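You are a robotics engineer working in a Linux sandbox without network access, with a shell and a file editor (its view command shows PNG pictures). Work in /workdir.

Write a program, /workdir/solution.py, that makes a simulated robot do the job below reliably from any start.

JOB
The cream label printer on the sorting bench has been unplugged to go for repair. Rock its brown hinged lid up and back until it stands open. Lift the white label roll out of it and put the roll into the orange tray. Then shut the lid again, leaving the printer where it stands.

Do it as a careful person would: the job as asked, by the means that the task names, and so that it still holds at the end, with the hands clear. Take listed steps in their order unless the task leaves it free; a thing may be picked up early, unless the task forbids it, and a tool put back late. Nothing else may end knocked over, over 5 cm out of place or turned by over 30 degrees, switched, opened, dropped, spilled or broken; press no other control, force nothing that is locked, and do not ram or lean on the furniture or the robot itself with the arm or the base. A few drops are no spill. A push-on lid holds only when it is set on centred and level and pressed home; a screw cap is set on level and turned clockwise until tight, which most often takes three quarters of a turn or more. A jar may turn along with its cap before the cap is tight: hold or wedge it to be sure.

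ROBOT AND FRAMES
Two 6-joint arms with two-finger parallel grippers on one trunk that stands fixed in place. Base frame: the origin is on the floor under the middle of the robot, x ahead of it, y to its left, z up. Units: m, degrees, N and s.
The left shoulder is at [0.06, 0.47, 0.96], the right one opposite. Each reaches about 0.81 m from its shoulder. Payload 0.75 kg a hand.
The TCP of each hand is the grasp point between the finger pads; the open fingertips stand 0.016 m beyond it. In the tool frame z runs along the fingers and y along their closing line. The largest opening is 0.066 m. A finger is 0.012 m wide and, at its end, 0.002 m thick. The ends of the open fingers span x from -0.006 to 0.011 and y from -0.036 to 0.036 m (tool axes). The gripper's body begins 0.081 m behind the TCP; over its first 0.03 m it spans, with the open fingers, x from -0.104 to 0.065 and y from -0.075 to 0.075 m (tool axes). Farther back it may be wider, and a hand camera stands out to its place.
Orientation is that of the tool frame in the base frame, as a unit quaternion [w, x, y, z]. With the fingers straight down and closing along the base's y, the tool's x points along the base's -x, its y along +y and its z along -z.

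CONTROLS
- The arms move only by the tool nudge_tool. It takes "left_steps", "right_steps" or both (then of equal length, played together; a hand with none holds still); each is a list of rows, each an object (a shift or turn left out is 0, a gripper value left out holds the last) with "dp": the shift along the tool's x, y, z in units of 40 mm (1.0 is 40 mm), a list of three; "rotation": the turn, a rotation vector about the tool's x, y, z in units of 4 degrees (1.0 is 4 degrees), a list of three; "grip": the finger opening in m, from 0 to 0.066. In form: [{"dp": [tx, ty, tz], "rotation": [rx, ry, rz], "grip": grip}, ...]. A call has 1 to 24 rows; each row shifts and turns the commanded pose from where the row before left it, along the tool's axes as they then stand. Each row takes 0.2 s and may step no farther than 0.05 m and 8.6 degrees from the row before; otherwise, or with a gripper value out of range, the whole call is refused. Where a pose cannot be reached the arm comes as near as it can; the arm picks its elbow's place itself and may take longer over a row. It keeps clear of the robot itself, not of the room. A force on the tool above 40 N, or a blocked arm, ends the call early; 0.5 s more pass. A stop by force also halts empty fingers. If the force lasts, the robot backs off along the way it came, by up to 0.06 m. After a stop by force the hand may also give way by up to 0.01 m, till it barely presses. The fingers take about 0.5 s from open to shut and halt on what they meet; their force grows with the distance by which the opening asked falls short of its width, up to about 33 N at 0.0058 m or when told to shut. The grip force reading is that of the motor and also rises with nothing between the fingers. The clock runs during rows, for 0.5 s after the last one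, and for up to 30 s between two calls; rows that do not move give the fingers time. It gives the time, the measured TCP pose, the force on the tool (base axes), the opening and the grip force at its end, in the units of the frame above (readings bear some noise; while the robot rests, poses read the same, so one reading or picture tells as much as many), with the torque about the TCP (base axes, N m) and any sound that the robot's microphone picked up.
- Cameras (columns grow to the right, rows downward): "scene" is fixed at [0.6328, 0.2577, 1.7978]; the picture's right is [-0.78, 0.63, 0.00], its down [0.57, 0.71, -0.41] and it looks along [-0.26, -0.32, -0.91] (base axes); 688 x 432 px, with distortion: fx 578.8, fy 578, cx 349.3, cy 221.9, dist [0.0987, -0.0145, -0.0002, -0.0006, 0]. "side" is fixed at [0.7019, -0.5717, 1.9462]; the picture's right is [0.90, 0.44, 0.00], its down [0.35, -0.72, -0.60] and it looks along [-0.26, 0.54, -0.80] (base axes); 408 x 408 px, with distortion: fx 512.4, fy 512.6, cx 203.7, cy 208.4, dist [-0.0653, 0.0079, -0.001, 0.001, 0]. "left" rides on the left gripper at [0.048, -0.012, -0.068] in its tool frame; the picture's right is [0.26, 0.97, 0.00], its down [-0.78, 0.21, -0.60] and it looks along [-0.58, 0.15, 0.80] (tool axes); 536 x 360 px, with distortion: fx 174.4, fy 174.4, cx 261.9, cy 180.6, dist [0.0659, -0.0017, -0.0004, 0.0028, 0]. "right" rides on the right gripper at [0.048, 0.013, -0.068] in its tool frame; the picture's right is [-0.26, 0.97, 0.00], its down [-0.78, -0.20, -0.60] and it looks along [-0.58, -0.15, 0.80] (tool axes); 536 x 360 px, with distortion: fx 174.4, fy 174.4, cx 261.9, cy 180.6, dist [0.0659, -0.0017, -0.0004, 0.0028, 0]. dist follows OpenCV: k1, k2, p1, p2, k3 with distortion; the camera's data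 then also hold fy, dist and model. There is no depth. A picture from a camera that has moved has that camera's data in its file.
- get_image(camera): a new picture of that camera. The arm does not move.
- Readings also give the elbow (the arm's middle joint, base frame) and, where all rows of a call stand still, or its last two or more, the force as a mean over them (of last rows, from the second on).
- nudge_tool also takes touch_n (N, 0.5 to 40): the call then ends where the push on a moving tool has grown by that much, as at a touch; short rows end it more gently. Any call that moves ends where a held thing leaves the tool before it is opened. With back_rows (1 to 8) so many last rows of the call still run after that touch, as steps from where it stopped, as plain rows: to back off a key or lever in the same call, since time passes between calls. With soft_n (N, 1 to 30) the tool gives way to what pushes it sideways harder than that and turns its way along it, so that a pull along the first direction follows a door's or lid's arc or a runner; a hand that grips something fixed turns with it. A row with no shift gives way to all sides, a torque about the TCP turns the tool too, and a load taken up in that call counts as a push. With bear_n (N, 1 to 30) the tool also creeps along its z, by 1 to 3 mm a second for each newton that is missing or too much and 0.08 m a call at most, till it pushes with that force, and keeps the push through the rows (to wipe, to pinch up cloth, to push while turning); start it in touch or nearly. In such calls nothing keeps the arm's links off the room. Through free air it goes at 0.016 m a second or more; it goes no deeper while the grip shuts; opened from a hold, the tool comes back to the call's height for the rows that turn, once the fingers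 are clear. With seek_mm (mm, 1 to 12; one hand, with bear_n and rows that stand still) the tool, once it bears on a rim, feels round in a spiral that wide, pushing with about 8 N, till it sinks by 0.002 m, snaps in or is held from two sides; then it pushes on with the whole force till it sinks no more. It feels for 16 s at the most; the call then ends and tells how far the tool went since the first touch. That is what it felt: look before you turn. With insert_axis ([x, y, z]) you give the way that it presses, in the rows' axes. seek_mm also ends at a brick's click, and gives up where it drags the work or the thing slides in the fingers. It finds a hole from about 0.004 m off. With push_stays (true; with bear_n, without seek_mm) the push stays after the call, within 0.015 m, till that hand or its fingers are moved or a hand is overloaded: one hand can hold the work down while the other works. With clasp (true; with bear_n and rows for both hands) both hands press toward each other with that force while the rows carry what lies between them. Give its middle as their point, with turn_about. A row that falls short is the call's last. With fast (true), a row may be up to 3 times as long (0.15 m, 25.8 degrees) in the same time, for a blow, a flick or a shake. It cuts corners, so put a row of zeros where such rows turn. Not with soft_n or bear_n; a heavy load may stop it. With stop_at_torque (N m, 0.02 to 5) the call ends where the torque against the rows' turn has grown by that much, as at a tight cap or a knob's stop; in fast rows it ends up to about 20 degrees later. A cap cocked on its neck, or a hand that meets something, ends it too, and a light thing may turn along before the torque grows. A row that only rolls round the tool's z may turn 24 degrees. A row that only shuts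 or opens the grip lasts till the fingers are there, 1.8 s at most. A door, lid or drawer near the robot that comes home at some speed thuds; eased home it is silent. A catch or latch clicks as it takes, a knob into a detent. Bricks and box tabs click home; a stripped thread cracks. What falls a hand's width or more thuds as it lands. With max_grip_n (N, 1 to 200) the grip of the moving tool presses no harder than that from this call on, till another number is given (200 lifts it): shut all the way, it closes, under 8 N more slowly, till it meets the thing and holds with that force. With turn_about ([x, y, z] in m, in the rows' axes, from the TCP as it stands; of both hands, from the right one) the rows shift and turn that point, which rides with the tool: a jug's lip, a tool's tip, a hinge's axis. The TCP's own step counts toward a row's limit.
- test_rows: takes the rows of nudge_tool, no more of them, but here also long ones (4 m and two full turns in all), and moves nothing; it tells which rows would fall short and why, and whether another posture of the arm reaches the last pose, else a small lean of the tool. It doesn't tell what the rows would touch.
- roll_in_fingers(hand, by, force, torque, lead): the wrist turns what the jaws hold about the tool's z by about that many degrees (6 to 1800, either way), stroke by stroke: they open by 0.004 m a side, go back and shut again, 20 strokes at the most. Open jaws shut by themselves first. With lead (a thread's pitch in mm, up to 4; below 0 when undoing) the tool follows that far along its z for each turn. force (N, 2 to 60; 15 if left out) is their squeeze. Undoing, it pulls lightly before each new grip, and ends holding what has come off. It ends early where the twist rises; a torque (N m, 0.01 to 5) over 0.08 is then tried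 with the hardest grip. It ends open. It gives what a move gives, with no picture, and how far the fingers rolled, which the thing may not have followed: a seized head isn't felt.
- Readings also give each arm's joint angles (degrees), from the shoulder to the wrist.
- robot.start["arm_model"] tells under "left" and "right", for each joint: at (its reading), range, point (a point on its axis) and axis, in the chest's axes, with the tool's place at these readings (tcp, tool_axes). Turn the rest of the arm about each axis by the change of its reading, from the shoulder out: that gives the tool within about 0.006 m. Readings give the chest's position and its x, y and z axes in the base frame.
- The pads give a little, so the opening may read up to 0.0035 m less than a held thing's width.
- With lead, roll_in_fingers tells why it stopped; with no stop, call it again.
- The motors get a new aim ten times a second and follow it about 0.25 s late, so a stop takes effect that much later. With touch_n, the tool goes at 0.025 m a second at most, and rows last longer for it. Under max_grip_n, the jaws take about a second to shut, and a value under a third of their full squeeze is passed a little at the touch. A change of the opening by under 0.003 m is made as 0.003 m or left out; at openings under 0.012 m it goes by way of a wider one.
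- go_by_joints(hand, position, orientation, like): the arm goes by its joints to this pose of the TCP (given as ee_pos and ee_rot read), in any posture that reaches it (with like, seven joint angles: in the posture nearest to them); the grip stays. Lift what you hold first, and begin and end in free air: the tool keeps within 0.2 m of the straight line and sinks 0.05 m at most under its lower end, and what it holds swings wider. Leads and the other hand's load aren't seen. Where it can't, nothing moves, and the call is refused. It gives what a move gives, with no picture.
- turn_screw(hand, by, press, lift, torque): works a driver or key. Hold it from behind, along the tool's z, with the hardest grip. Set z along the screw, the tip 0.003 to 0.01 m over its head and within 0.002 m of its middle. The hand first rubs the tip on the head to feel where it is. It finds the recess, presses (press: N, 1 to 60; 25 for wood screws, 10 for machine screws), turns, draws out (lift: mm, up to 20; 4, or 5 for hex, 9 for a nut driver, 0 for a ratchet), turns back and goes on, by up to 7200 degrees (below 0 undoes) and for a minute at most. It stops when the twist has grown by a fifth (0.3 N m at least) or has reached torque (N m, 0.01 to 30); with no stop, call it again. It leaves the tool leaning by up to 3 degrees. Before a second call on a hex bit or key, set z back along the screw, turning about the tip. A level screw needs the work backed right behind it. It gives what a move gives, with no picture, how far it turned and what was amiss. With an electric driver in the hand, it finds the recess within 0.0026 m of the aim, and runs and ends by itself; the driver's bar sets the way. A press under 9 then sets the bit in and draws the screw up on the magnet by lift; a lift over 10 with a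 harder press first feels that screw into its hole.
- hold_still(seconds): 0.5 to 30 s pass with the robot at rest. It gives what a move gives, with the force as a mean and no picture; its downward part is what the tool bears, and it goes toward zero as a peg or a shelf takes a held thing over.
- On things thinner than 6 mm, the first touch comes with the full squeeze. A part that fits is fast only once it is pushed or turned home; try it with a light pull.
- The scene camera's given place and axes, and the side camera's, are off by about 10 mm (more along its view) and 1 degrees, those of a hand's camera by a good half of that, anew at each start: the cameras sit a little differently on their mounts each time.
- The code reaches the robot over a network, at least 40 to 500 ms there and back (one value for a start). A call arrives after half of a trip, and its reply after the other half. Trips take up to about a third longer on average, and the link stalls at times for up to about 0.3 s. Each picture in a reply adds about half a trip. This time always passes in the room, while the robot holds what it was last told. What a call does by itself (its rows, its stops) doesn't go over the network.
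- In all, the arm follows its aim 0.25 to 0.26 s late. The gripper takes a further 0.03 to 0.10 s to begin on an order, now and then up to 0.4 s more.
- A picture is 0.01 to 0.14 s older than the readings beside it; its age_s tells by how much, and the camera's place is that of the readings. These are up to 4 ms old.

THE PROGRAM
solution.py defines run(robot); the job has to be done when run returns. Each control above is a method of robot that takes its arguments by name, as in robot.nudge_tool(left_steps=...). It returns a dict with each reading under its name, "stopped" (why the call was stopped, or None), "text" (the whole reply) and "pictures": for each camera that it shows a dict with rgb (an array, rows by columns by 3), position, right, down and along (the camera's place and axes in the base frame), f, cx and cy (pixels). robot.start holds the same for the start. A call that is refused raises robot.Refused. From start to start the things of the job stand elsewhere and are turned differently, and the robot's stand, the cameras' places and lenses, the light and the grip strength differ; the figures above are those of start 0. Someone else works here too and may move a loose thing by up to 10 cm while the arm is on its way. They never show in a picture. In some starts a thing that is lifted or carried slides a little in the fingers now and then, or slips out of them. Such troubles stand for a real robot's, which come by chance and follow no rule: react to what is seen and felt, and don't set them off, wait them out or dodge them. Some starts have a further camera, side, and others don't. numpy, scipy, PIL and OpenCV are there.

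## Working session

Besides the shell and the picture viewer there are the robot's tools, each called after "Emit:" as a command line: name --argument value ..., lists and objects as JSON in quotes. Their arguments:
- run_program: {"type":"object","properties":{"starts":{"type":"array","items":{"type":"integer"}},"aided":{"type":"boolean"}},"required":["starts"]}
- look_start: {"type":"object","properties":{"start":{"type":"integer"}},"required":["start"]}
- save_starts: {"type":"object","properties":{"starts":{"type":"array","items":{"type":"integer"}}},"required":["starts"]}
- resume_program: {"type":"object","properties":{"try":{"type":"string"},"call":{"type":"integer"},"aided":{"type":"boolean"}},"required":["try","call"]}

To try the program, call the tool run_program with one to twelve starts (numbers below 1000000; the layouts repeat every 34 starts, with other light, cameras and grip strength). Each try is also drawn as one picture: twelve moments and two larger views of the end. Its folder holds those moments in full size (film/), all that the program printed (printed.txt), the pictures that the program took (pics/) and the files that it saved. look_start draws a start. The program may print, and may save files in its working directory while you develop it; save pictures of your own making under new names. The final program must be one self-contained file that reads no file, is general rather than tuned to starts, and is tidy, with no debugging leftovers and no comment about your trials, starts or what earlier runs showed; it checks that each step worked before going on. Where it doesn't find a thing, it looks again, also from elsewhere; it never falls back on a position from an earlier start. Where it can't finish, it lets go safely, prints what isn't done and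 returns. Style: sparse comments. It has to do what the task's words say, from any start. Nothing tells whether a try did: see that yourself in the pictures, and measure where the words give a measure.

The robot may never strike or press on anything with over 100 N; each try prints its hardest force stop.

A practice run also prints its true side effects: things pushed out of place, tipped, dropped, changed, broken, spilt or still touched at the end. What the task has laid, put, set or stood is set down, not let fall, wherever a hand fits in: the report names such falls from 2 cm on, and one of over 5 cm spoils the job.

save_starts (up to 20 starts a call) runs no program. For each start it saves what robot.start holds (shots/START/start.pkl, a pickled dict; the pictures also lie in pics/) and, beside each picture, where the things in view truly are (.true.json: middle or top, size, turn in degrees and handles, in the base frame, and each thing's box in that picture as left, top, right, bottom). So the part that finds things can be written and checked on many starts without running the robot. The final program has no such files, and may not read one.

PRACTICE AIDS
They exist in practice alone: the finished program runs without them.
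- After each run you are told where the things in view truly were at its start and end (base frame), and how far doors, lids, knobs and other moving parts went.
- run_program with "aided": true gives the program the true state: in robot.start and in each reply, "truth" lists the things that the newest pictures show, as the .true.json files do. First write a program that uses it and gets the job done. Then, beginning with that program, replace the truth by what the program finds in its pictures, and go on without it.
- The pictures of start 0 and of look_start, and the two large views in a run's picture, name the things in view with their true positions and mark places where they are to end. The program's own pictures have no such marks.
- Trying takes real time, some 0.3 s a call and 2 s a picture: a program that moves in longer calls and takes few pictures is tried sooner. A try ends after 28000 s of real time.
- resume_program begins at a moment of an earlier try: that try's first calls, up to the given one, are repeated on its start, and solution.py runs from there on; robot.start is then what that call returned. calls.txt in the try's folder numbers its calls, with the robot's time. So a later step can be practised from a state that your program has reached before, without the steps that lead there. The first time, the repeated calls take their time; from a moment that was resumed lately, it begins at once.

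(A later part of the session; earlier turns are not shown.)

Emit:
run_program --starts '[2012,2013,2014,2015,2016,2017,2018,2019,2020,2021,2022,2023]'

```text
start 2012: the program ran to its end; ended at 124 s after 78 calls; force stops 0; side effects: none; picture: runs/027_start2012/film.png
truly, at the start (base frame, m): printer lid middle [0.562, 0.02, 0.981], turned to -0.0 degrees (shut 0.0, open 95.0); lost property tray middle [0.493, 0.244, 0.875], turned 51.0 degrees; printer switch middle [0.483, 0.065, 0.954], turned to -0.0 degrees (shut 0.0, open 18.0); label dial middle [0.462, 0.053, 0.901], turned to 0.0 degrees (shut 0.0, open 180.0); print button middle [0.484, -0.025, 0.954], slid to -0.0 (shut 0.0, open 0.004); label printer middle [0.508, 0.02, 0.905], turned -90.0 degrees
truly, at the end (base frame, m): printer lid middle [0.562, 0.02, 0.981], turned to -0.0 degrees (shut 0.0, open 95.0); label roll middle [0.479, 0.23, 0.894], turned -118.0 degrees; lost property tray middle [0.493, 0.244, 0.875], turned 51.0 degrees
truly, parts that move: printer lid turns from 0 (shut) to 95 (open) degrees: -0 at the start, -0 to 95 on the way, -0 at the end; printer switch turns from 0 (shut) to 18 (open) degrees: -0 at the start, -0 to -0 on the way, -0 at the end; label dial turns from 0 (shut) to 180 (open) degrees: 0 at the start, 0 to 0 on the way, 0 at the end; print button slides from 0 (shut) to 4 (open) mm: -0 at the start, -0 to -0 on the way, -0 at the end; peg jaw turns from 0 (shut) to 14 (open) degrees: -0 at the start, -0 to -0 on the way, -0 at the end; tester button slides from 0 (shut) to 4 (open) mm: -0 at the start, -0 to -0 on the way, -0 at the end; peg jaw turns from 0 (shut) to 14 (open) degrees: -0 at the start, -0 to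 -0 on the way, -0 at the end; peg jaw turns from 0 (shut) to 14 (open) degrees: -0 at the start, -0 to -0 on the way, -0 at the end

start 2013: the program ran to its end; ended at 167 s after 101 calls; force stops 0; side effects: none; picture: runs/027_start2013/film.png
truly, at the start (base frame, m): printer lid middle [0.562, -0.03, 0.981], turned to -0.0 degrees (shut 0.0, open 95.0); lost property tray middle [0.538, 0.174, 0.875], turned 66.0 degrees; print button middle [0.484, -0.075, 0.954], slid to -0.0 (shut 0.0, open 0.004); printer switch middle [0.483, 0.015, 0.954], turned to -0.0 degrees (shut 0.0, open 18.0); label dial middle [0.462, 0.003, 0.901], turned to 0.0 degrees (shut 0.0, open 180.0); label printer middle [0.508, -0.03, 0.905], turned -90.0 degrees
truly, at the end (base frame, m): printer lid middle [0.562, -0.03, 0.981], turned to -0.0 degrees (shut 0.0, open 95.0); label roll middle [0.539, 0.172, 0.894], turned 73.0 degrees; lost property tray middle [0.538, 0.174, 0.875], turned 66.0 degrees
truly, parts that move: printer lid turns from 0 (shut) to 95 (open) degrees: -0 at the start, -0 to 95 on the way, -0 at the end; print button slides from 0 (shut) to 4 (open) mm: -0 at the start, -0 to -0 on the way, -0 at the end; printer switch turns from 0 (shut) to 18 (open) degrees: -0 at the start, -0 to -0 on the way, -0 at the end; label dial turns from 0 (shut) to 180 (open) degrees: 0 at the start, 0 to 0 on the way, 0 at the end; peg jaw turns from 0 (shut) to 14 (open) degrees: -0 at the start, -0 to -0 on the way, -0 at the end; peg jaw turns from 0 (shut) to 14 (open) degrees: -0 at the start, -0 to -0 on the way, -0 at the end; peg jaw turns from 0 (shut) to 14 (open) degrees: -0 at the start, -0 to -0 on the way, -0 at the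 end; peg jaw turns from 0 (shut) to 14 (open) degrees: -0 at the start, -0 to -0 on the way, -0 at the end

start 2014: the program ran to its end; ended at 157 s after 79 calls; force stops 0; side effects: none; picture: runs/027_start2014/film.png
truly, at the start (base frame, m): printer lid middle [0.612, -0.13, 0.981], turned to -0.0 degrees (shut 0.0, open 95.0); lost property tray middle [0.516, 0.178, 0.875], turned 86.0 degrees
truly, at the end (base frame, m): printer lid middle [0.613, -0.13, 0.981], turned to -0.0 degrees (shut 0.0, open 95.0); label roll middle [0.517, 0.161, 0.894], turned -50.0 degrees; lost property tray middle [0.516, 0.178, 0.875], turned 86.0 degrees; print button middle [0.535, -0.175, 0.954], slid to -0.0 (shut 0.0, open 0.004)
truly, parts that move: printer lid turns from 0 (shut) to 95 (open) degrees: -0 at the start, -0 to 95 on the way, -0 at the end; print button slides from 0 (shut) to 4 (open) mm: -0 at the start, -0 to -0 on the way, -0 at the end; printer switch turns from 0 (shut) to 18 (open) degrees: -0 at the start, -0 to -0 on the way, -0 at the end; label dial turns from 0 (shut) to 180 (open) degrees: 0 at the start, 0 to 0 on the way, 0 at the end; peg jaw turns from 0 (shut) to 14 (open) degrees: -0 at the start, -0 to -0 on the way, -0 at the end; peg jaw turns from 0 (shut) to 14 (open) degrees: -0 at the start, -0 to -0 on the way, -0 at the end; peg jaw turns from 0 (shut) to 14 (open) degrees: -0 at the start, -0 to -0 on the way, -0 at the end; peg jaw turns from 0 (shut) to 14 (open) degrees: -0 at the start, -0 to -0 on the way, -0 at the end

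start 2015: the program ran to its end; ended at 129 s after 78 calls; force stops 0; side effects: none; picture: runs/027_start2015/film.png
truly, at the start (base frame, m): printer lid middle [0.562, 0.02, 0.981], turned to -0.0 degrees (shut 0.0, open 95.0); lost property tray middle [0.451, 0.35, 0.875], turned 50.0 degrees; printer switch middle [0.483, 0.065, 0.954], turned to -0.0 degrees (shut 0.0, open 18.0); label dial middle [0.462, 0.053, 0.901], turned to 0.0 degrees (shut 0.0, open 180.0); print button middle [0.484, -0.025, 0.954], slid to -0.0 (shut 0.0, open 0.004); label printer middle [0.508, 0.02, 0.905], turned -90.0 degrees
truly, at the end (base frame, m): printer lid middle [0.562, 0.02, 0.981], turned to -0.0 degrees (shut 0.0, open 95.0); label roll middle [0.44, 0.331, 0.894], turned -48.0 degrees; lost property tray middle [0.451, 0.35, 0.875], turned 50.0 degrees
truly, parts that move: printer lid turns from 0 (shut) to 95 (open) degrees: -0 at the start, -0 to 95 on the way, -0 at the end; printer switch turns from 0 (shut) to 18 (open) degrees: -0 at the start, -0 to -0 on the way, -0 at the end; label dial turns from 0 (shut) to 180 (open) degrees: 0 at the start, 0 to 0 on the way, 0 at the end; print button slides from 0 (shut) to 4 (open) mm: -0 at the start, -0 to -0 on the way, -0 at the end; peg jaw turns from 0 (shut) to 14 (open) degrees: -0 at the start, -0 to -0 on the way, -0 at the end; tester button slides from 0 (shut) to 4 (open) mm: -0 at the start, -0 to -0 on the way, -0 at the end; peg jaw turns from 0 (shut) to 14 (open) degrees: -0 at the start, -0 to -0 on the way, -0 at the end; peg jaw turns from 0 (shut) to 14 (open) degrees: -0 at the start, -0 to -0 on the way, -0 at the end

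start 2016: the program ran to its end; ended at 137 s after 82 calls; force stops 0; side effects: none; picture: runs/027_start2016/film.png
truly, at the start (base frame, m): printer lid middle [0.562, -0.08, 0.981], turned to -0.0 degrees (shut 0.0, open 95.0); lost property tray middle [0.435, 0.166, 0.875], turned -9.0 degrees; print button middle [0.484, -0.125, 0.954], slid to -0.0 (shut 0.0, open 0.004); printer switch middle [0.483, -0.035, 0.954], turned to -0.0 degrees (shut 0.0, open 18.0); label dial middle [0.462, -0.047, 0.901], turned to 0.0 degrees (shut 0.0, open 180.0); label printer middle [0.508, -0.08, 0.905], turned -90.0 degrees
truly, at the end (base frame, m): printer lid middle [0.562, -0.08, 0.981], turned to -0.0 degrees (shut 0.0, open 95.0); label roll middle [0.42, 0.175, 0.894], turned -17.0 degrees; lost property tray middle [0.435, 0.166, 0.875], turned -9.0 degrees
truly, parts that move: printer lid turns from 0 (shut) to 95 (open) degrees: -0 at the start, -0 to 95 on the way, -0 at the end; print button slides from 0 (shut) to 4 (open) mm: -0 at the start, -0 to -0 on the way, -0 at the end; printer switch turns from 0 (shut) to 18 (open) degrees: -0 at the start, -0 to -0 on the way, -0 at the end; label dial turns from 0 (shut) to 180 (open) degrees: 0 at the start, 0 to 0 on the way, 0 at the end; peg jaw turns from 0 (shut) to 14 (open) degrees: -0 at the start, -0 to -0 on the way, -0 at the end; peg jaw turns from 0 (shut) to 14 (open) degrees: -0 at the start, -0 to -0 on the way, -0 at the end; peg jaw turns from 0 (shut) to 14 (open) degrees: -0 at the start, -0 to -0 on the way, -0 at the end; peg jaw turns from 0 (shut) to 14 (open) degrees: -0 at the start, -0 to -0 on the way, -0 at the end

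start 2017: the program ran to its end; ended at 145 s after 76 calls; force stops 0; side effects: none; picture: runs/027_start2017/film.png
truly, at the start (base frame, m): printer lid middle [0.562, 0.02, 0.981], turned to -0.0 degrees (shut 0.0, open 95.0); lost property tray middle [0.457, 0.317, 0.875], turned -170.0 degrees; printer switch middle [0.483, 0.065, 0.954], turned to -0.0 degrees (shut 0.0, open 18.0); label dial middle [0.462, 0.053, 0.901], turned to 0.0 degrees (shut 0.0, open 180.0); print button middle [0.484, -0.025, 0.954], slid to -0.0 (shut 0.0, open 0.004); label printer middle [0.508, 0.02, 0.905], turned -90.0 degrees
truly, at the end (base frame, m): printer lid middle [0.562, 0.02, 0.981], turned to -0.0 degrees (shut 0.0, open 95.0); label roll middle [0.433, 0.31, 0.893], turned -82.0 degrees; lost property tray middle [0.457, 0.317, 0.875], turned -170.0 degrees
truly, parts that move: printer lid turns from 0 (shut) to 95 (open) degrees: -0 at the start, -0 to 95 on the way, -0 at the end; printer switch turns from 0 (shut) to 18 (open) degrees: -0 at the start, -0 to -0 on the way, -0 at the end; label dial turns from 0 (shut) to 180 (open) degrees: 0 at the start, 0 to 0 on the way, 0 at the end; print button slides from 0 (shut) to 4 (open) mm: -0 at the start, -0 to -0 on the way, -0 at the end; peg jaw turns from 0 (shut) to 14 (open) degrees: -0 at the start, -0 to -0 on the way, -0 at the end; peg jaw turns from 0 (shut) to 14 (open) degrees: -0 at the start, -0 to -0 on the way, -0 at the end; tester button slides from 0 (shut) to 4 (open) mm: -0 at the start, -0 to -0 on the way, -0 at the end; peg jaw turns from 0 (shut) to 14 (open) degrees: -0 at the start, -0 to -0 on the way, -0 at the end

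start 2018: the program ran to its end; ended at 149 s after 76 calls; force stops 0; side effects: none; picture: runs/027_start2018/film.png
truly, at the start (base frame, m): printer lid middle [0.562, -0.08, 0.981], turned to -0.0 degrees (shut 0.0, open 95.0); lost property tray middle [0.458, 0.247, 0.875], turned -131.0 degrees; print button middle [0.484, -0.125, 0.954], slid to -0.0 (shut 0.0, open 0.004); printer switch middle [0.483, -0.035, 0.954], turned to -0.0 degrees (shut 0.0, open 18.0); label dial middle [0.462, -0.047, 0.901], turned to 0.0 degrees (shut 0.0, open 180.0); label printer middle [0.508, -0.08, 0.905], turned -90.0 degrees
truly, at the end (base frame, m): printer lid middle [0.562, -0.08, 0.981], turned to -0.0 degrees (shut 0.0, open 95.0); label roll middle [0.442, 0.204, 0.893], turned -29.0 degrees; lost property tray middle [0.458, 0.247, 0.875], turned -131.0 degrees
truly, parts that move: printer lid turns from 0 (shut) to 95 (open) degrees: -0 at the start, -0 to 95 on the way, -0 at the end; print button slides from 0 (shut) to 4 (open) mm: -0 at the start, -0 to -0 on the way, -0 at the end; printer switch turns from 0 (shut) to 18 (open) degrees: -0 at the start, -0 to -0 on the way, -0 at the end; label dial turns from 0 (shut) to 180 (open) degrees: 0 at the start, 0 to 0 on the way, 0 at the end; peg jaw turns from 0 (shut) to 14 (open) degrees: -0 at the start, -0 to -0 on the way, -0 at the end; peg jaw turns from 0 (shut) to 14 (open) degrees: -0 at the start, -0 to -0 on the way, -0 at the end; peg jaw turns from 0 (shut) to 14 (open) degrees: -0 at the start, -0 to -0 on the way, -0 at the end; peg jaw turns from 0 (shut) to 14 (open) degrees: -0 at the start, -0 to -0 on the way, -0 at the end

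start 2019: the program ran to its end; ended at 159 s after 81 calls; force stops 0; side effects: none; picture: runs/027_start2019/film.png
truly, at the start (base frame, m): printer lid middle [0.562, -0.08, 0.981], turned to -0.0 degrees (shut 0.0, open 95.0); lost property tray middle [0.457, 0.207, 0.875], turned 29.0 degrees; print button middle [0.484, -0.125, 0.954], slid to -0.0 (shut 0.0, open 0.004); printer switch middle [0.483, -0.035, 0.954], turned to -0.0 degrees (shut 0.0, open 18.0); label dial middle [0.462, -0.047, 0.901], turned to 0.0 degrees (shut 0.0, open 180.0); label printer middle [0.508, -0.08, 0.905], turned -90.0 degrees
truly, at the end (base frame, m): printer lid middle [0.563, -0.08, 0.981], turned to -0.0 degrees (shut 0.0, open 95.0); label roll middle [0.445, 0.192, 0.894], turned -46.0 degrees; lost property tray middle [0.457, 0.207, 0.875], turned 29.0 degrees
truly, parts that move: printer lid turns from 0 (shut) to 95 (open) degrees: -0 at the start, -0 to 94.6 on the way, -0 at the end; print button slides from 0 (shut) to 4 (open) mm: -0 at the start, -0 to -0 on the way, -0 at the end; printer switch turns from 0 (shut) to 18 (open) degrees: -0 at the start, -0 to -0 on the way, -0 at the end; label dial turns from 0 (shut) to 180 (open) degrees: 0 at the start, 0 to 0 on the way, 0 at the end; peg jaw turns from 0 (shut) to 14 (open) degrees: -0 at the start, -0 to -0 on the way, -0 at the end; peg jaw turns from 0 (shut) to 14 (open) degrees: -0 at the start, -0 to -0 on the way, -0 at the end; peg jaw turns from 0 (shut) to 14 (open) degrees: -0 at the start, -0 to -0 on the way, -0 at the end; peg jaw turns from 0 (shut) to 14 (open) degrees: -0 at the start, -0 to -0 on the way, -0 at the end

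start 2020: the program ran to its end; ended at 124 s after 79 calls; force stops 0; side effects: none; picture: runs/027_start2020/film.png
truly, at the start (base frame, m): printer lid middle [0.562, -0.08, 0.981], turned to -0.0 degrees (shut 0.0, open 95.0); lost property tray middle [0.409, 0.145, 0.875], turned -159.0 degrees; print button middle [0.484, -0.125, 0.954], slid to -0.0 (shut 0.0, open 0.004); printer switch middle [0.483, -0.035, 0.954], turned to -0.0 degrees (shut 0.0, open 18.0); label dial middle [0.462, -0.047, 0.901], turned to 0.0 degrees (shut 0.0, open 180.0); label printer middle [0.508, -0.08, 0.905], turned -90.0 degrees
truly, at the end (base frame, m): printer lid middle [0.562, -0.08, 0.981], turned to -0.0 degrees (shut 0.0, open 95.0); label roll middle [0.394, 0.143, 0.894], turned -44.0 degrees; lost property tray middle [0.409, 0.145, 0.875], turned -159.0 degrees
truly, parts that move: printer lid turns from 0 (shut) to 95 (open) degrees: -0 at the start, -0 to 94.9 on the way, -0 at the end; print button slides from 0 (shut) to 4 (open) mm: -0 at the start, -0 to -0 on the way, -0 at the end; printer switch turns from 0 (shut) to 18 (open) degrees: -0 at the start, -0 to -0 on the way, -0 at the end; label dial turns from 0 (shut) to 180 (open) degrees: 0 at the start, 0 to 0 on the way, 0 at the end; peg jaw turns from 0 (shut) to 14 (open) degrees: -0 at the start, -0 to -0 on the way, -0 at the end; peg jaw turns from 0 (shut) to 14 (open) degrees: -0 at the start, -0 to -0 on the way, -0 at the end; peg jaw turns from 0 (shut) to 14 (open) degrees: -0 at the start, -0 to -0 on the way, -0 at the end; peg jaw turns from 0 (shut) to 14 (open) degrees: -0 at the start, -0 to -0 on the way, -0 at the end

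start 2021: the program ran to its end; ended at 146 s after 74 calls; force stops 0; side effects: none; picture: runs/027_start2021/film.png
truly, at the start (base frame, m): printer lid middle [0.562, -0.03, 0.981], turned to -0.0 degrees (shut 0.0, open 95.0); lost property tray middle [0.473, 0.158, 0.875], turned -9.0 degrees
truly, at the end (base frame, m): printer lid middle [0.562, -0.03, 0.981], turned to -0.0 degrees (shut 0.0, open 95.0); label roll middle [0.435, 0.147, 0.894], turned -49.0 degrees; lost property tray middle [0.473, 0.158, 0.875], turned -9.0 degrees
truly, parts that move: printer lid turns from 0 (shut) to 95 (open) degrees: -0 at the start, -0 to 95 on the way, -0 at the end; print button slides from 0 (shut) to 4 (open) mm: -0 at the start, -0 to -0 on the way, -0 at the end; printer switch turns from 0 (shut) to 18 (open) degrees: -0 at the start, -0 to -0 on the way, -0 at the end; label dial turns from 0 (shut) to 180 (open) degrees: 0 at the start, 0 to 0 on the way, 0 at the end; peg jaw turns from 0 (shut) to 14 (open) degrees: -0 at the start, -0 to -0 on the way, -0 at the end; peg jaw turns from 0 (shut) to 14 (open) degrees: -0 at the start, -0 to -0 on the way, -0 at the end; peg jaw turns from 0 (shut) to 14 (open) degrees: -0 at the start, -0 to -0 on the way, -0 at the end; peg jaw turns from 0 (shut) to 14 (open) degrees: -0 at the start, -0 to -0 on the way, -0 at the end

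start 2022: the program ran to its end; ended at 125 s after 75 calls; force stops 0; side effects: none; picture: runs/027_start2022/film.png
truly, at the start (base frame, m): printer lid middle [0.562, -0.18, 0.981], turned to -0.0 degrees (shut 0.0, open 95.0); lost property tray middle [0.535, 0.086, 0.875], turned -143.0 degrees; print button middle [0.484, -0.225, 0.954], slid to -0.0 (shut 0.0, open 0.004); printer switch middle [0.483, -0.135, 0.954], turned to -0.0 degrees (shut 0.0, open 18.0); label dial middle [0.462, -0.147, 0.901], turned to 0.0 degrees (shut 0.0, open 180.0); label printer middle [0.508, -0.18, 0.905], turned -90.0 degrees
truly, at the end (base frame, m): printer lid middle [0.562, -0.18, 0.981], turned to -0.0 degrees (shut 0.0, open 95.0); label roll middle [0.529, 0.079, 0.894], turned -56.0 degrees; lost property tray middle [0.535, 0.086, 0.875], turned -143.0 degrees; print button middle [0.484, -0.225, 0.954], slid to -0.0 (shut 0.0, open 0.004)
truly, parts that move: printer lid turns from 0 (shut) to 95 (open) degrees: -0 at the start, -0 to 95 on the way, -0 at the end; print button slides from 0 (shut) to 4 (open) mm: -0 at the start, -0 to -0 on the way, -0 at the end; printer switch turns from 0 (shut) to 18 (open) degrees: -0 at the start, -0 to -0 on the way, -0 at the end; label dial turns from 0 (shut) to 180 (open) degrees: 0 at the start, 0 to 0 on the way, 0 at the end; peg jaw turns from 0 (shut) to 14 (open) degrees: -0 at the start, -0 to -0 on the way, -0 at the end; peg jaw turns from 0 (shut) to 14 (open) degrees: -0 at the start, -0 to -0 on the way, -0 at the end; peg jaw turns from 0 (shut) to 14 (open) degrees: -0 at the start, -0 to -0 on the way, -0 at the end; peg jaw turns from 0 (shut) to 14 (open)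 degrees: -0 at the start, -0 to -0 on the way, -0 at the end

start 2023: the program ran to its end; ended at 122 s after 79 calls; force stops 0; side effects: none; picture: runs/027_start2023/film.png
truly, at the start (base frame, m): printer lid middle [0.562, 0.02, 0.981], turned to -0.0 degrees (shut 0.0, open 95.0); lost property tray middle [0.444, 0.295, 0.875], turned 79.0 degrees; printer switch middle [0.483, 0.065, 0.954], turned to -0.0 degrees (shut 0.0, open 18.0); label dial middle [0.462, 0.053, 0.901], turned to 0.0 degrees (shut 0.0, open 180.0); print button middle [0.484, -0.025, 0.954], slid to -0.0 (shut 0.0, open 0.004); label printer middle [0.508, 0.02, 0.905], turned -90.0 degrees
truly, at the end (base frame, m): printer lid middle [0.562, 0.02, 0.981], turned to -0.0 degrees (shut 0.0, open 95.0); label roll middle [0.428, 0.296, 0.894], turned -99.0 degrees; lost property tray middle [0.444, 0.295, 0.875], turned 79.0 degrees
truly, parts that move: printer lid turns from 0 (shut) to 95 (open) degrees: -0 at the start, -0 to 95 on the way, -0 at the end; printer switch turns from 0 (shut) to 18 (open) degrees: -0 at the start, -0 to -0 on the way, -0 at the end; label dial turns from 0 (shut) to 180 (open) degrees: 0 at the start, 0 to 0 on the way, 0 at the end; print button slides from 0 (shut) to 4 (open) mm: -0 at the start, -0 to -0 on the way, -0 at the end; peg jaw turns from 0 (shut) to 14 (open) degrees: -0 at the start, -0 to -0 on the way, -0 at the end; peg jaw turns from 0 (shut) to 14 (open) degrees: -0 at the start, -0 to -0 on the way, -0 at the end; tester button slides from 0 (shut) to 4 (open) mm: -0 at the start, -0 to -0 on the way, -0 at the end; peg jaw turns from 0 (shut) to 14 (open) degrees: -0 at the start,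 -0 to -0 on the way, -0 at the end
```

```bash
cd /workdir && for d in runs/027_start*; do echo "$d printed: $(wc -c < $d/printed.txt) calls: $(wc -l < $d/calls.txt)"; done; cat runs/027_start*/printed.txt | head; head -5 runs/027_start2013/calls.txt; ls runs/027_start2013 runs/027_start2013/film
```

```text
runs/027_start2012 printed: 0 calls: 78
runs/027_start2013 printed: 0 calls: 101
runs/027_start2014 printed: 0 calls: 79
runs/027_start2015 printed: 0 calls: 78
runs/027_start2016 printed: 0 calls: 82
runs/027_start2017 printed: 0 calls: 76
runs/027_start2018 printed: 0 calls: 76
runs/027_start2019 printed: 0 calls: 81
runs/027_start2020 printed: 0 calls: 79
runs/027_start2021 printed: 0 calls: 74
runs/027_start2022 printed: 0 calls: 75
runs/027_start2023 printed: 0 calls: 79
1 9.3 s go_by_joints
2 11.2 s go_by_joints
3 11.4 s get_image
4 13.9 s nudge_tool
5 17.3 s go_by_joints
runs/027_start2013:
calls.txt
film
film.png
pics
printed.txt
solution.py

runs/027_start2013/film:
00_0s.png
01_17s.png
02_35s.png
03_48s.png
04_61s.png
05_71s.png
06_88s.png
07_97s.png
08_116s.png
09_130s.png
10_157s.png
11_167s.png
```

View /workdir/runs/027_start2018/film.png

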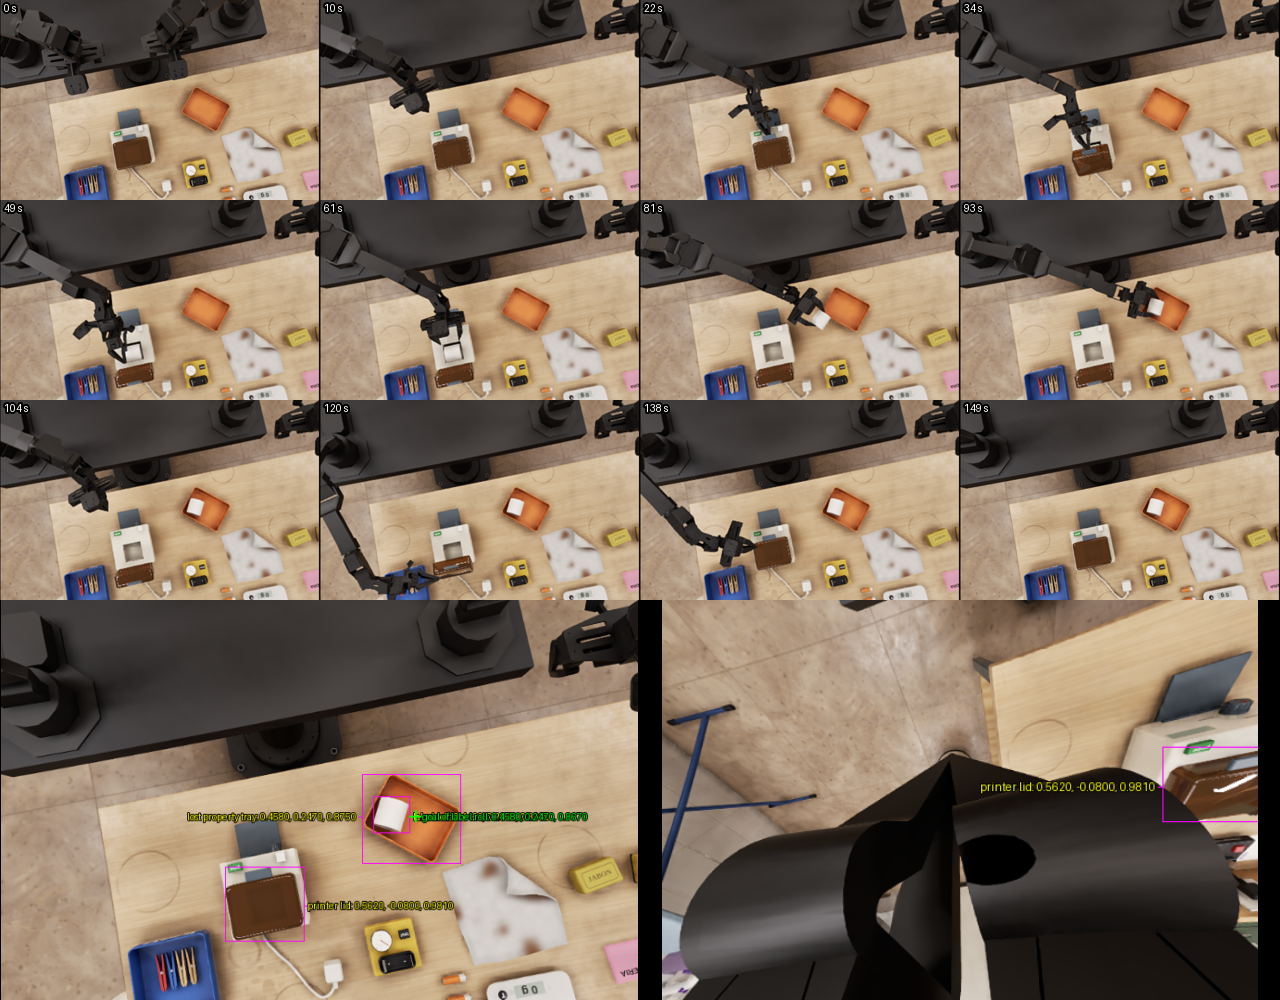

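Emit:
run_program --starts '[2024,2025,2026,2027,2028,2029,2030,2031,2032,2033]'

```text
start 2024: the program ran to its end; ended at 182 s after 99 calls; force stops 0; side effects: none; picture: runs/028_start2024/film.png
truly, at the start (base frame, m): printer lid middle [0.562, 0.02, 0.981], turned to -0.0 degrees (shut 0.0, open 95.0); lost property tray middle [0.46, 0.322, 0.875], turned 163.0 degrees; printer switch middle [0.483, 0.065, 0.954], turned to -0.0 degrees (shut 0.0, open 18.0); label dial middle [0.462, 0.053, 0.901], turned to 0.0 degrees (shut 0.0, open 180.0); print button middle [0.484, -0.025, 0.954], slid to -0.0 (shut 0.0, open 0.004); label printer middle [0.508, 0.02, 0.905], turned -90.0 degrees
truly, at the end (base frame, m): printer lid middle [0.562, 0.02, 0.981], turned to -0.0 degrees (shut 0.0, open 95.0); label roll middle [0.45, 0.326, 0.894], turned -96.0 degrees; lost property tray middle [0.461, 0.322, 0.875], turned 163.0 degrees
truly, parts that move: printer lid turns from 0 (shut) to 95 (open) degrees: -0 at the start, -0 to 95 on the way, -0 at the end; printer switch turns from 0 (shut) to 18 (open) degrees: -0 at the start, -0 to -0 on the way, -0 at the end; label dial turns from 0 (shut) to 180 (open) degrees: 0 at the start, 0 to 0 on the way, 0 at the end; print button slides from 0 (shut) to 4 (open) mm: -0 at the start, -0 to -0 on the way, -0 at the end; peg jaw turns from 0 (shut) to 14 (open) degrees: -0 at the start, -0 to -0 on the way, -0 at the end; peg jaw turns from 0 (shut) to 14 (open) degrees: -0 at the start, -0 to -0 on the way, -0 at the end; tester button slides from 0 (shut) to 4 (open) mm: -0 at the start, -0 to -0 on the way, -0 at the end; peg jaw turns from 0 (shut) to 14 (open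) degrees: -0 at the start, -0 to -0 on the way, -0 at the end

start 2025: the program ran to its end; ended at 131 s after 76 calls; force stops 1, the hardest at 40 N; side effects: none; picture: runs/028_start2025/film.png
truly, at the start (base frame, m): printer lid middle [0.562, -0.08, 0.981], turned to -0.0 degrees (shut 0.0, open 95.0); lost property tray middle [0.432, 0.231, 0.875], turned 36.0 degrees; print button middle [0.484, -0.125, 0.954], slid to -0.0 (shut 0.0, open 0.004); printer switch middle [0.483, -0.035, 0.954], turned to -0.0 degrees (shut 0.0, open 18.0); label dial middle [0.462, -0.047, 0.901], turned to 0.0 degrees (shut 0.0, open 180.0); label printer middle [0.508, -0.08, 0.905], turned -90.0 degrees
truly, at the end (base frame, m): printer lid middle [0.562, -0.08, 0.981], turned to -0.0 degrees (shut 0.0, open 95.0); label roll middle [0.408, 0.22, 0.894], turned -28.0 degrees; lost property tray middle [0.432, 0.231, 0.875], turned 36.0 degrees
truly, parts that move: printer lid turns from 0 (shut) to 95 (open) degrees: -0 at the start, -0 to 94.8 on the way, -0 at the end; print button slides from 0 (shut) to 4 (open) mm: -0 at the start, -0 to -0 on the way, -0 at the end; printer switch turns from 0 (shut) to 18 (open) degrees: -0 at the start, -0 to -0 on the way, -0 at the end; label dial turns from 0 (shut) to 180 (open) degrees: 0 at the start, 0 to 0 on the way, 0 at the end; peg jaw turns from 0 (shut) to 14 (open) degrees: -0 at the start, -0 to -0 on the way, -0 at the end; peg jaw turns from 0 (shut) to 14 (open) degrees: -0 at the start, -0 to -0 on the way, -0 at the end; peg jaw turns from 0 (shut) to 14 (open) degrees: -0 at the start, -0 to -0 on the way, -0 at the end; peg jaw turns from 0 (shut) to 14 (open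) degrees: -0 at the start, -0 to -0 on the way, -0 at the end

start 2026: the program ran to its end; ended at 127 s after 79 calls; force stops 1, the hardest at 40 N; side effects: none; picture: runs/028_start2026/film.png
truly, at the start (base frame, m): printer lid middle [0.562, 0.02, 0.981], turned to -0.0 degrees (shut 0.0, open 95.0); lost property tray middle [0.428, 0.248, 0.875], turned -72.0 degrees; printer switch middle [0.483, 0.065, 0.954], turned to -0.0 degrees (shut 0.0, open 18.0); label dial middle [0.462, 0.053, 0.901], turned to 0.0 degrees (shut 0.0, open 180.0); print button middle [0.484, -0.025, 0.954], slid to -0.0 (shut 0.0, open 0.004); label printer middle [0.508, 0.02, 0.905], turned -90.0 degrees
truly, at the end (base frame, m): printer lid middle [0.563, 0.02, 0.981], turned to -0.0 degrees (shut 0.0, open 95.0); label roll middle [0.434, 0.246, 0.893], turned -76.0 degrees; lost property tray middle [0.428, 0.248, 0.875], turned -72.0 degrees
truly, parts that move: printer lid turns from 0 (shut) to 95 (open) degrees: -0 at the start, -0 to 95 on the way, -0 at the end; printer switch turns from 0 (shut) to 18 (open) degrees: -0 at the start, -0 to -0 on the way, -0 at the end; label dial turns from 0 (shut) to 180 (open) degrees: 0 at the start, 0 to 0 on the way, 0 at the end; print button slides from 0 (shut) to 4 (open) mm: -0 at the start, -0 to -0 on the way, -0 at the end; peg jaw turns from 0 (shut) to 14 (open) degrees: -0 at the start, -0 to -0 on the way, -0 at the end; tester button slides from 0 (shut) to 4 (open) mm: -0 at the start, -0 to -0 on the way, -0 at the end; peg jaw turns from 0 (shut) to 14 (open) degrees: -0 at the start, -0 to -0 on the way, -0 at the end; peg jaw turns from 0 (shut) to 14 (open) degrees: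 -0 at the start, -0 to -0 on the way, -0 at the end

start 2027: the program ran to its end; ended at 132 s after 75 calls; force stops 0; side effects: none; picture: runs/028_start2027/film.png
truly, at the start (base frame, m): printer lid middle [0.612, -0.13, 0.981], turned to -0.0 degrees (shut 0.0, open 95.0); lost property tray middle [0.478, 0.08, 0.875], turned 50.0 degrees; print button middle [0.534, -0.175, 0.954], slid to -0.0 (shut 0.0, open 0.004); printer switch middle [0.533, -0.085, 0.954], turned to -0.0 degrees (shut 0.0, open 18.0); label dial middle [0.512, -0.097, 0.901], turned to 0.0 degrees (shut 0.0, open 180.0); label printer middle [0.558, -0.13, 0.905], turned -90.0 degrees
truly, at the end (base frame, m): printer lid middle [0.612, -0.13, 0.981], turned to -0.0 degrees (shut 0.0, open 95.0); label roll middle [0.478, 0.08, 0.894], turned -52.0 degrees; lost property tray middle [0.478, 0.08, 0.875], turned 50.0 degrees; print button middle [0.534, -0.175, 0.954], slid to -0.0 (shut 0.0, open 0.004)
truly, parts that move: printer lid turns from 0 (shut) to 95 (open) degrees: -0 at the start, -0 to 95 on the way, -0 at the end; print button slides from 0 (shut) to 4 (open) mm: -0 at the start, -0 to -0 on the way, -0 at the end; printer switch turns from 0 (shut) to 18 (open) degrees: -0 at the start, -0 to -0 on the way, -0 at the end; label dial turns from 0 (shut) to 180 (open) degrees: 0 at the start, 0 to 0 on the way, 0 at the end; peg jaw turns from 0 (shut) to 14 (open) degrees: -0 at the start, -0 to -0 on the way, -0 at the end; peg jaw turns from 0 (shut) to 14 (open) degrees: -0 at the start, -0 to -0 on the way, -0 at the end; peg jaw turns from 0 (shut) to 14 (open) degrees: -0 at the start, -0 to -0 on the way, -0 at the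 end; peg jaw turns from 0 (shut) to 14 (open) degrees: -0 at the start, -0 to -0 on the way, -0 at the end

start 2028: the program ran to its end; ended at 123 s after 76 calls; force stops 0; side effects: none; picture: runs/028_start2028/film.png
truly, at the start (base frame, m): printer lid middle [0.562, 0.02, 0.981], turned to -0.0 degrees (shut 0.0, open 95.0); lost property tray middle [0.456, 0.279, 0.875], turned 105.0 degrees; printer switch middle [0.483, 0.065, 0.954], turned to -0.0 degrees (shut 0.0, open 18.0); label dial middle [0.462, 0.053, 0.901], turned to 0.0 degrees (shut 0.0, open 180.0); print button middle [0.484, -0.025, 0.954], slid to -0.0 (shut 0.0, open 0.004); label printer middle [0.508, 0.02, 0.905], turned -90.0 degrees
truly, at the end (base frame, m): printer lid middle [0.563, 0.021, 0.981], turned to -0.0 degrees (shut 0.0, open 95.0); label roll middle [0.466, 0.281, 0.894], turned -84.0 degrees; lost property tray middle [0.456, 0.279, 0.875], turned 105.0 degrees
truly, parts that move: printer lid turns from 0 (shut) to 95 (open) degrees: -0 at the start, -0 to 95 on the way, -0 at the end; printer switch turns from 0 (shut) to 18 (open) degrees: -0 at the start, -0 to -0 on the way, -0 at the end; label dial turns from 0 (shut) to 180 (open) degrees: 0 at the start, 0 to 0 on the way, 0 at the end; print button slides from 0 (shut) to 4 (open) mm: -0 at the start, -0 to -0 on the way, -0 at the end; peg jaw turns from 0 (shut) to 14 (open) degrees: -0 at the start, -0 to -0 on the way, -0 at the end; tester button slides from 0 (shut) to 4 (open) mm: -0 at the start, -0 to -0 on the way, -0 at the end; peg jaw turns from 0 (shut) to 14 (open) degrees: -0 at the start, -0 to -0 on the way, -0 at the end; peg jaw turns from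 0 (shut) to 14 (open) degrees: -0 at the start, -0 to -0 on the way, -0 at the end

start 2029: the program ran to its end; ended at 145 s after 77 calls; force stops 0; side effects: none; picture: runs/028_start2029/film.png
truly, at the start (base frame, m): printer lid middle [0.562, 0.02, 0.981], turned to -0.0 degrees (shut 0.0, open 95.0); lost property tray middle [0.454, 0.304, 0.875], turned 74.0 degrees; printer switch middle [0.483, 0.065, 0.954], turned to -0.0 degrees (shut 0.0, open 18.0); label dial middle [0.462, 0.053, 0.901], turned to 0.0 degrees (shut 0.0, open 180.0); print button middle [0.484, -0.025, 0.954], slid to -0.0 (shut 0.0, open 0.004); label printer middle [0.508, 0.02, 0.905], turned -90.0 degrees
truly, at the end (base frame, m): printer lid middle [0.562, 0.02, 0.981], turned to -0.0 degrees (shut 0.0, open 95.0); label roll middle [0.449, 0.286, 0.894], turned -99.0 degrees; lost property tray middle [0.454, 0.304, 0.875], turned 74.0 degrees
truly, parts that move: printer lid turns from 0 (shut) to 95 (open) degrees: -0 at the start, -0 to 95 on the way, -0 at the end; printer switch turns from 0 (shut) to 18 (open) degrees: -0 at the start, -0 to -0 on the way, -0 at the end; label dial turns from 0 (shut) to 180 (open) degrees: 0 at the start, 0 to 0 on the way, 0 at the end; print button slides from 0 (shut) to 4 (open) mm: -0 at the start, -0 to -0 on the way, -0 at the end; peg jaw turns from 0 (shut) to 14 (open) degrees: -0 at the start, -0 to -0 on the way, -0 at the end; peg jaw turns from 0 (shut) to 14 (open) degrees: -0 at the start, -0 to -0 on the way, -0 at the end; tester button slides from 0 (shut) to 4 (open) mm: -0 at the start, -0 to -0 on the way, -0 at the end; peg jaw turns from 0 (shut) to 14 (open) degrees: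 -0 at the start, -0 to -0 on the way, -0 at the end

start 2030: the program ran to its end; ended at 141 s after 92 calls; force stops 0; side effects: none; picture: runs/028_start2030/film.png
truly, at the start (base frame, m): printer lid middle [0.562, -0.18, 0.981], turned to -0.0 degrees (shut 0.0, open 95.0); lost property tray middle [0.437, 0.126, 0.875], turned 96.0 degrees; print button middle [0.484, -0.225, 0.954], slid to -0.0 (shut 0.0, open 0.004); printer switch middle [0.483, -0.135, 0.954], turned to -0.0 degrees (shut 0.0, open 18.0); label dial middle [0.462, -0.147, 0.901], turned to 0.0 degrees (shut 0.0, open 180.0); label printer middle [0.508, -0.18, 0.905], turned -90.0 degrees
truly, at the end (base frame, m): printer lid middle [0.562, -0.18, 0.981], turned to -0.0 degrees (shut 0.0, open 95.0); label roll middle [0.436, 0.114, 0.894], turned -47.0 degrees; lost property tray middle [0.437, 0.126, 0.875], turned 96.0 degrees; print button middle [0.484, -0.225, 0.954], slid to -0.0 (shut 0.0, open 0.004)
truly, parts that move: printer lid turns from 0 (shut) to 95 (open) degrees: -0 at the start, -0 to 95 on the way, -0 at the end; print button slides from 0 (shut) to 4 (open) mm: -0 at the start, -0 to -0 on the way, -0 at the end; printer switch turns from 0 (shut) to 18 (open) degrees: -0 at the start, -0 to -0 on the way, -0 at the end; label dial turns from 0 (shut) to 180 (open) degrees: 0 at the start, 0 to 0 on the way, 0 at the end; peg jaw turns from 0 (shut) to 14 (open) degrees: -0 at the start, -0 to -0 on the way, -0 at the end; peg jaw turns from 0 (shut) to 14 (open) degrees: -0 at the start, -0 to -0 on the way, -0 at the end; peg jaw turns from 0 (shut) to 14 (open) degrees: -0 at the start, -0 to -0 on the way, -0 at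 the end; peg jaw turns from 0 (shut) to 14 (open) degrees: -0 at the start, -0 to -0 on the way, -0 at the end

start 2031: the program ran to its end; ended at 130 s after 78 calls; force stops 0; side effects: none; picture: runs/028_start2031/film.png
truly, at the start (base frame, m): printer lid middle [0.562, 0.02, 0.981], turned to -0.0 degrees (shut 0.0, open 95.0); lost property tray middle [0.516, 0.281, 0.875], turned -165.0 degrees; print button middle [0.484, -0.025, 0.954], slid to -0.0 (shut 0.0, open 0.004); printer switch middle [0.483, 0.065, 0.954], turned to -0.0 degrees (shut 0.0, open 18.0); label dial middle [0.462, 0.053, 0.901], turned to 0.0 degrees (shut 0.0, open 180.0); label printer middle [0.508, 0.02, 0.905], turned -90.0 degrees
truly, at the end (base frame, m): printer lid middle [0.562, 0.02, 0.981], turned to -0.0 degrees (shut 0.0, open 95.0); label roll middle [0.493, 0.273, 0.894], turned -83.0 degrees; lost property tray middle [0.516, 0.281, 0.875], turned -165.0 degrees
truly, parts that move: printer lid turns from 0 (shut) to 95 (open) degrees: -0 at the start, -0 to 95 on the way, -0 at the end; print button slides from 0 (shut) to 4 (open) mm: -0 at the start, -0 to -0 on the way, -0 at the end; printer switch turns from 0 (shut) to 18 (open) degrees: -0 at the start, -0 to -0 on the way, -0 at the end; label dial turns from 0 (shut) to 180 (open) degrees: 0 at the start, 0 to 0 on the way, 0 at the end; peg jaw turns from 0 (shut) to 14 (open) degrees: -0 at the start, -0 to -0 on the way, -0 at the end; tester button slides from 0 (shut) to 4 (open) mm: -0 at the start, -0 to -0 on the way, -0 at the end; peg jaw turns from 0 (shut) to 14 (open) degrees: -0 at the start, -0 to -0 on the way, -0 at the end; peg jaw turns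 from 0 (shut) to 14 (open) degrees: -0 at the start, -0 to -0 on the way, -0 at the end

start 2032: the program ran to its end; ended at 137 s after 77 calls; force stops 0; side effects: none; picture: runs/028_start2032/film.png
truly, at the start (base frame, m): printer lid middle [0.562, 0.02, 0.981], turned to -0.0 degrees (shut 0.0, open 95.0); lost property tray middle [0.508, 0.275, 0.875], turned 93.0 degrees; print button middle [0.484, -0.025, 0.954], slid to -0.0 (shut 0.0, open 0.004); printer switch middle [0.483, 0.065, 0.954], turned to -0.0 degrees (shut 0.0, open 18.0); label dial middle [0.462, 0.053, 0.901], turned to 0.0 degrees (shut 0.0, open 180.0); label printer middle [0.508, 0.02, 0.905], turned -90.0 degrees
truly, at the end (base frame, m): printer lid middle [0.562, 0.02, 0.981], turned to -0.0 degrees (shut 0.0, open 95.0); label roll middle [0.514, 0.276, 0.894], turned -83.0 degrees; lost property tray middle [0.508, 0.275, 0.875], turned 93.0 degrees
truly, parts that move: printer lid turns from 0 (shut) to 95 (open) degrees: -0 at the start, -0 to 95 on the way, -0 at the end; print button slides from 0 (shut) to 4 (open) mm: -0 at the start, -0 to -0 on the way, -0 at the end; printer switch turns from 0 (shut) to 18 (open) degrees: -0 at the start, -0 to -0 on the way, -0 at the end; label dial turns from 0 (shut) to 180 (open) degrees: 0 at the start, 0 to 0 on the way, 0 at the end; peg jaw turns from 0 (shut) to 14 (open) degrees: -0 at the start, -0 to -0 on the way, -0 at the end; peg jaw turns from 0 (shut) to 14 (open) degrees: -0 at the start, -0 to -0 on the way, -0 at the end; tester button slides from 0 (shut) to 4 (open) mm: -0 at the start, -0 to -0 on the way, -0 at the end; peg jaw turns from 0 (shut) to 14 (open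) degrees: -0 at the start, -0 to -0 on the way, -0 at the end

start 2033: the program ran to its end; ended at 126 s after 75 calls; force stops 0; side effects: none; picture: runs/028_start2033/film.png
truly, at the start (base frame, m): printer lid middle [0.562, 0.02, 0.981], turned to -0.0 degrees (shut 0.0, open 95.0); lost property tray middle [0.563, 0.251, 0.875], turned -96.0 degrees; printer switch middle [0.483, 0.065, 0.954], turned to -0.0 degrees (shut 0.0, open 18.0); label dial middle [0.462, 0.053, 0.901], turned to 0.0 degrees (shut 0.0, open 180.0); print button middle [0.484, -0.025, 0.954], slid to -0.0 (shut 0.0, open 0.004); label printer middle [0.508, 0.02, 0.905], turned -90.0 degrees
truly, at the end (base frame, m): printer lid middle [0.562, 0.02, 0.981], turned to -0.0 degrees (shut 0.0, open 95.0); label roll middle [0.569, 0.252, 0.894], turned -83.0 degrees; lost property tray middle [0.563, 0.251, 0.875], turned -96.0 degrees
truly, parts that move: printer lid turns from 0 (shut) to 95 (open) degrees: -0 at the start, -0 to 95 on the way, -0 at the end; printer switch turns from 0 (shut) to 18 (open) degrees: -0 at the start, -0 to -0 on the way, -0 at the end; label dial turns from 0 (shut) to 180 (open) degrees: 0 at the start, 0 to 0 on the way, 0 at the end; print button slides from 0 (shut) to 4 (open) mm: -0 at the start, -0 to -0 on the way, -0 at the end; peg jaw turns from 0 (shut) to 14 (open) degrees: -0 at the start, -0 to -0 on the way, -0 at the end; peg jaw turns from 0 (shut) to 14 (open) degrees: -0 at the start, -0 to -0 on the way, -0 at the end; tester button slides from 0 (shut) to 4 (open) mm: -0 at the start, -0 to -0 on the way, -0 at the end; peg jaw turns from 0 (shut) to 14 (open) degrees: -0 at the start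, -0 to -0 on the way, -0 at the end
```

```bash
cd /workdir && for d in runs/028_start*; do echo "$d printed: $(wc -c < $d/printed.txt)"; done; for s in 2025 2026; do echo == $s; awk '{printf "%s:%s:%s  ", $1, $2, substr($4,1,5)}' runs/028_start$s/calls.txt; echo; grep -i "stop\|force" runs/028_start$s/calls.txt; done; cat dev/build.sh; cat dev/sum.sh; wc -l src/*
```

```text
runs/028_start2024 printed: 0
runs/028_start2025 printed: 0
runs/028_start2026 printed: 0
runs/028_start2027 printed: 0
runs/028_start2028 printed: 0
runs/028_start2029 printed: 0
runs/028_start2030 printed: 0
runs/028_start2031 printed: 0
runs/028_start2032 printed: 0
runs/028_start2033 printed: 0
== 2025
1:9.2:go_by  2:11.2:go_by  3:11.3:get_i  4:13.7:nudge  5:16.9:go_by  6:17.1:get_i  7:19.4:nudge  8:19.5:get_i  9:21.7:nudge  10:21.8:get_i  11:23.7:nudge  12:23.8:get_i  13:27.2:nudge  14:27.3:get_i  15:29.5:nudge  16:32.2:nudge  17:32.3:get_i  18:36.4:nudge  19:36.5:get_i  20:39.5:nudge  21:39.6:get_i  22:43.2:nudge  23:43.3:get_i  24:45.6:nudge  25:49.4:go_by  26:49.6:get_i  27:50.4:get_i  28:54.3:nudge  29:54.5:get_i  30:56.4:nudge  31:56.5:get_i  32:58.3:nudge  33:58.5:get_i  34:61.2:nudge  35:61.3:get_i  36:63.7:nudge  37:63.8:get_i  38:64.1:get_i  39:66.4:nudge  40:67.2:nudge  41:72.7:nudge  42:76.2:nudge  43:76.3:get_i  44:78.8:nudge  45:80.2:nudge  46:81.1:nudge  47:82.9:nudge  48:85.3:nudge  49:86.6:go_by  50:86.8:get_i  51:87.5:get_i  52:89.6:go_by  53:89.7:get_i  54:92.1:nudge  55:95.3:go_by  56:96.5:go_by  57:96.6:get_i  58:99.0:nudge  59:99.2:get_i  60:101.4:nudge  61:101.5:get_i  62:106.0:nudge  63:106.2:get_i  64:110.5:nudge  65:110.6:get_i  66:114.8:nudge  67:114.9:get_i  68:118.9:nudge  69:119.1:get_i  70:121.3:nudge  71:121.5:get_i  72:124.0:nudge  73:124.1:get_i  74:127.8:nudge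  75:127.9:get_i  76:130.8:go_by  
== 2026
1:8.2:go_by  2:8.2:get_i  3:10.6:nudge  4:13.9:go_by  5:13.9:get_i  6:16.3:nudge  7:16.4:get_i  8:18.4:nudge  9:18.5:get_i  10:20.4:nudge  11:20.5:get_i  12:23.7:nudge  13:23.7:get_i  14:26.4:nudge  15:29.0:nudge  16:29.0:get_i  17:33.1:nudge  18:33.1:get_i  19:35.9:nudge  20:35.9:get_i  21:39.3:nudge  22:39.4:get_i  23:41.5:nudge  24:45.0:go_by  25:45.0:get_i  26:45.8:get_i  27:49.5:nudge  28:49.5:get_i  29:51.5:nudge  30:51.6:get_i  31:53.3:nudge  32:53.3:get_i  33:55.6:nudge  34:55.7:get_i  35:58.0:nudge  36:58.0:get_i  37:58.2:get_i  38:63.3:nudge  39:64.5:nudge  40:65.7:nudge  41:66.7:nudge  42:72.1:nudge  43:73.1:nudge  44:73.1:get_i  45:74.5:nudge  46:74.6:get_i  47:77.2:nudge  48:79.1:nudge  49:79.9:nudge  50:81.3:nudge  51:83.9:nudge  52:85.1:go_by  53:85.2:get_i  54:85.9:get_i  55:87.6:go_by  56:87.7:get_i  57:89.9:nudge  58:93.1:go_by  59:94.2:go_by  60:94.3:get_i  61:96.2:nudge  62:96.3:get_i  63:98.4:nudge  64:98.5:get_i  65:102.8:nudge  66:102.9:get_i  67:107.0:nudge  68:107.0:get_i  69:111.6:nudge  70:111.7:get_i  71:115.7:nudge  72:115.8:get_i  73:117.8:nudge  74:117.8:get_i  75:120.2:nudge  76:120.2:get_i  77:123.5:nudge  78:123.6:get_i  79:126.5:go_by  
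#!/bin/sh
cd /workdir; cat src/[a-z]_*.py dev/wrap.py $1 > solution.py; python -m py_compile solution.py && rm -rf __pycache__
#!/bin/sh
# short digest of runs
for d in /workdir/runs/$1*; do echo "== $(basename $d) $(grep -c . $d/say.txt) lines, $(tail -1 $d/say.txt | cut -c1-9)"; grep -vE "^# (carry|cand|tray)" $d/say.txt | grep -E "^#|lost|stopped|REFUSED|Error|reach|thud|tilt|loca .* roll  .*WIDE|printer WIDE" | sed 's/  */ /g' | cut -c1-${2:-190} | head -${3:-14}; done
  176 src/a_geometry.py
  255 src/b_vision.py
  274 src/c_arm.py
  320 src/d_scene.py
  587 src/e_job.py
 1612 total
```

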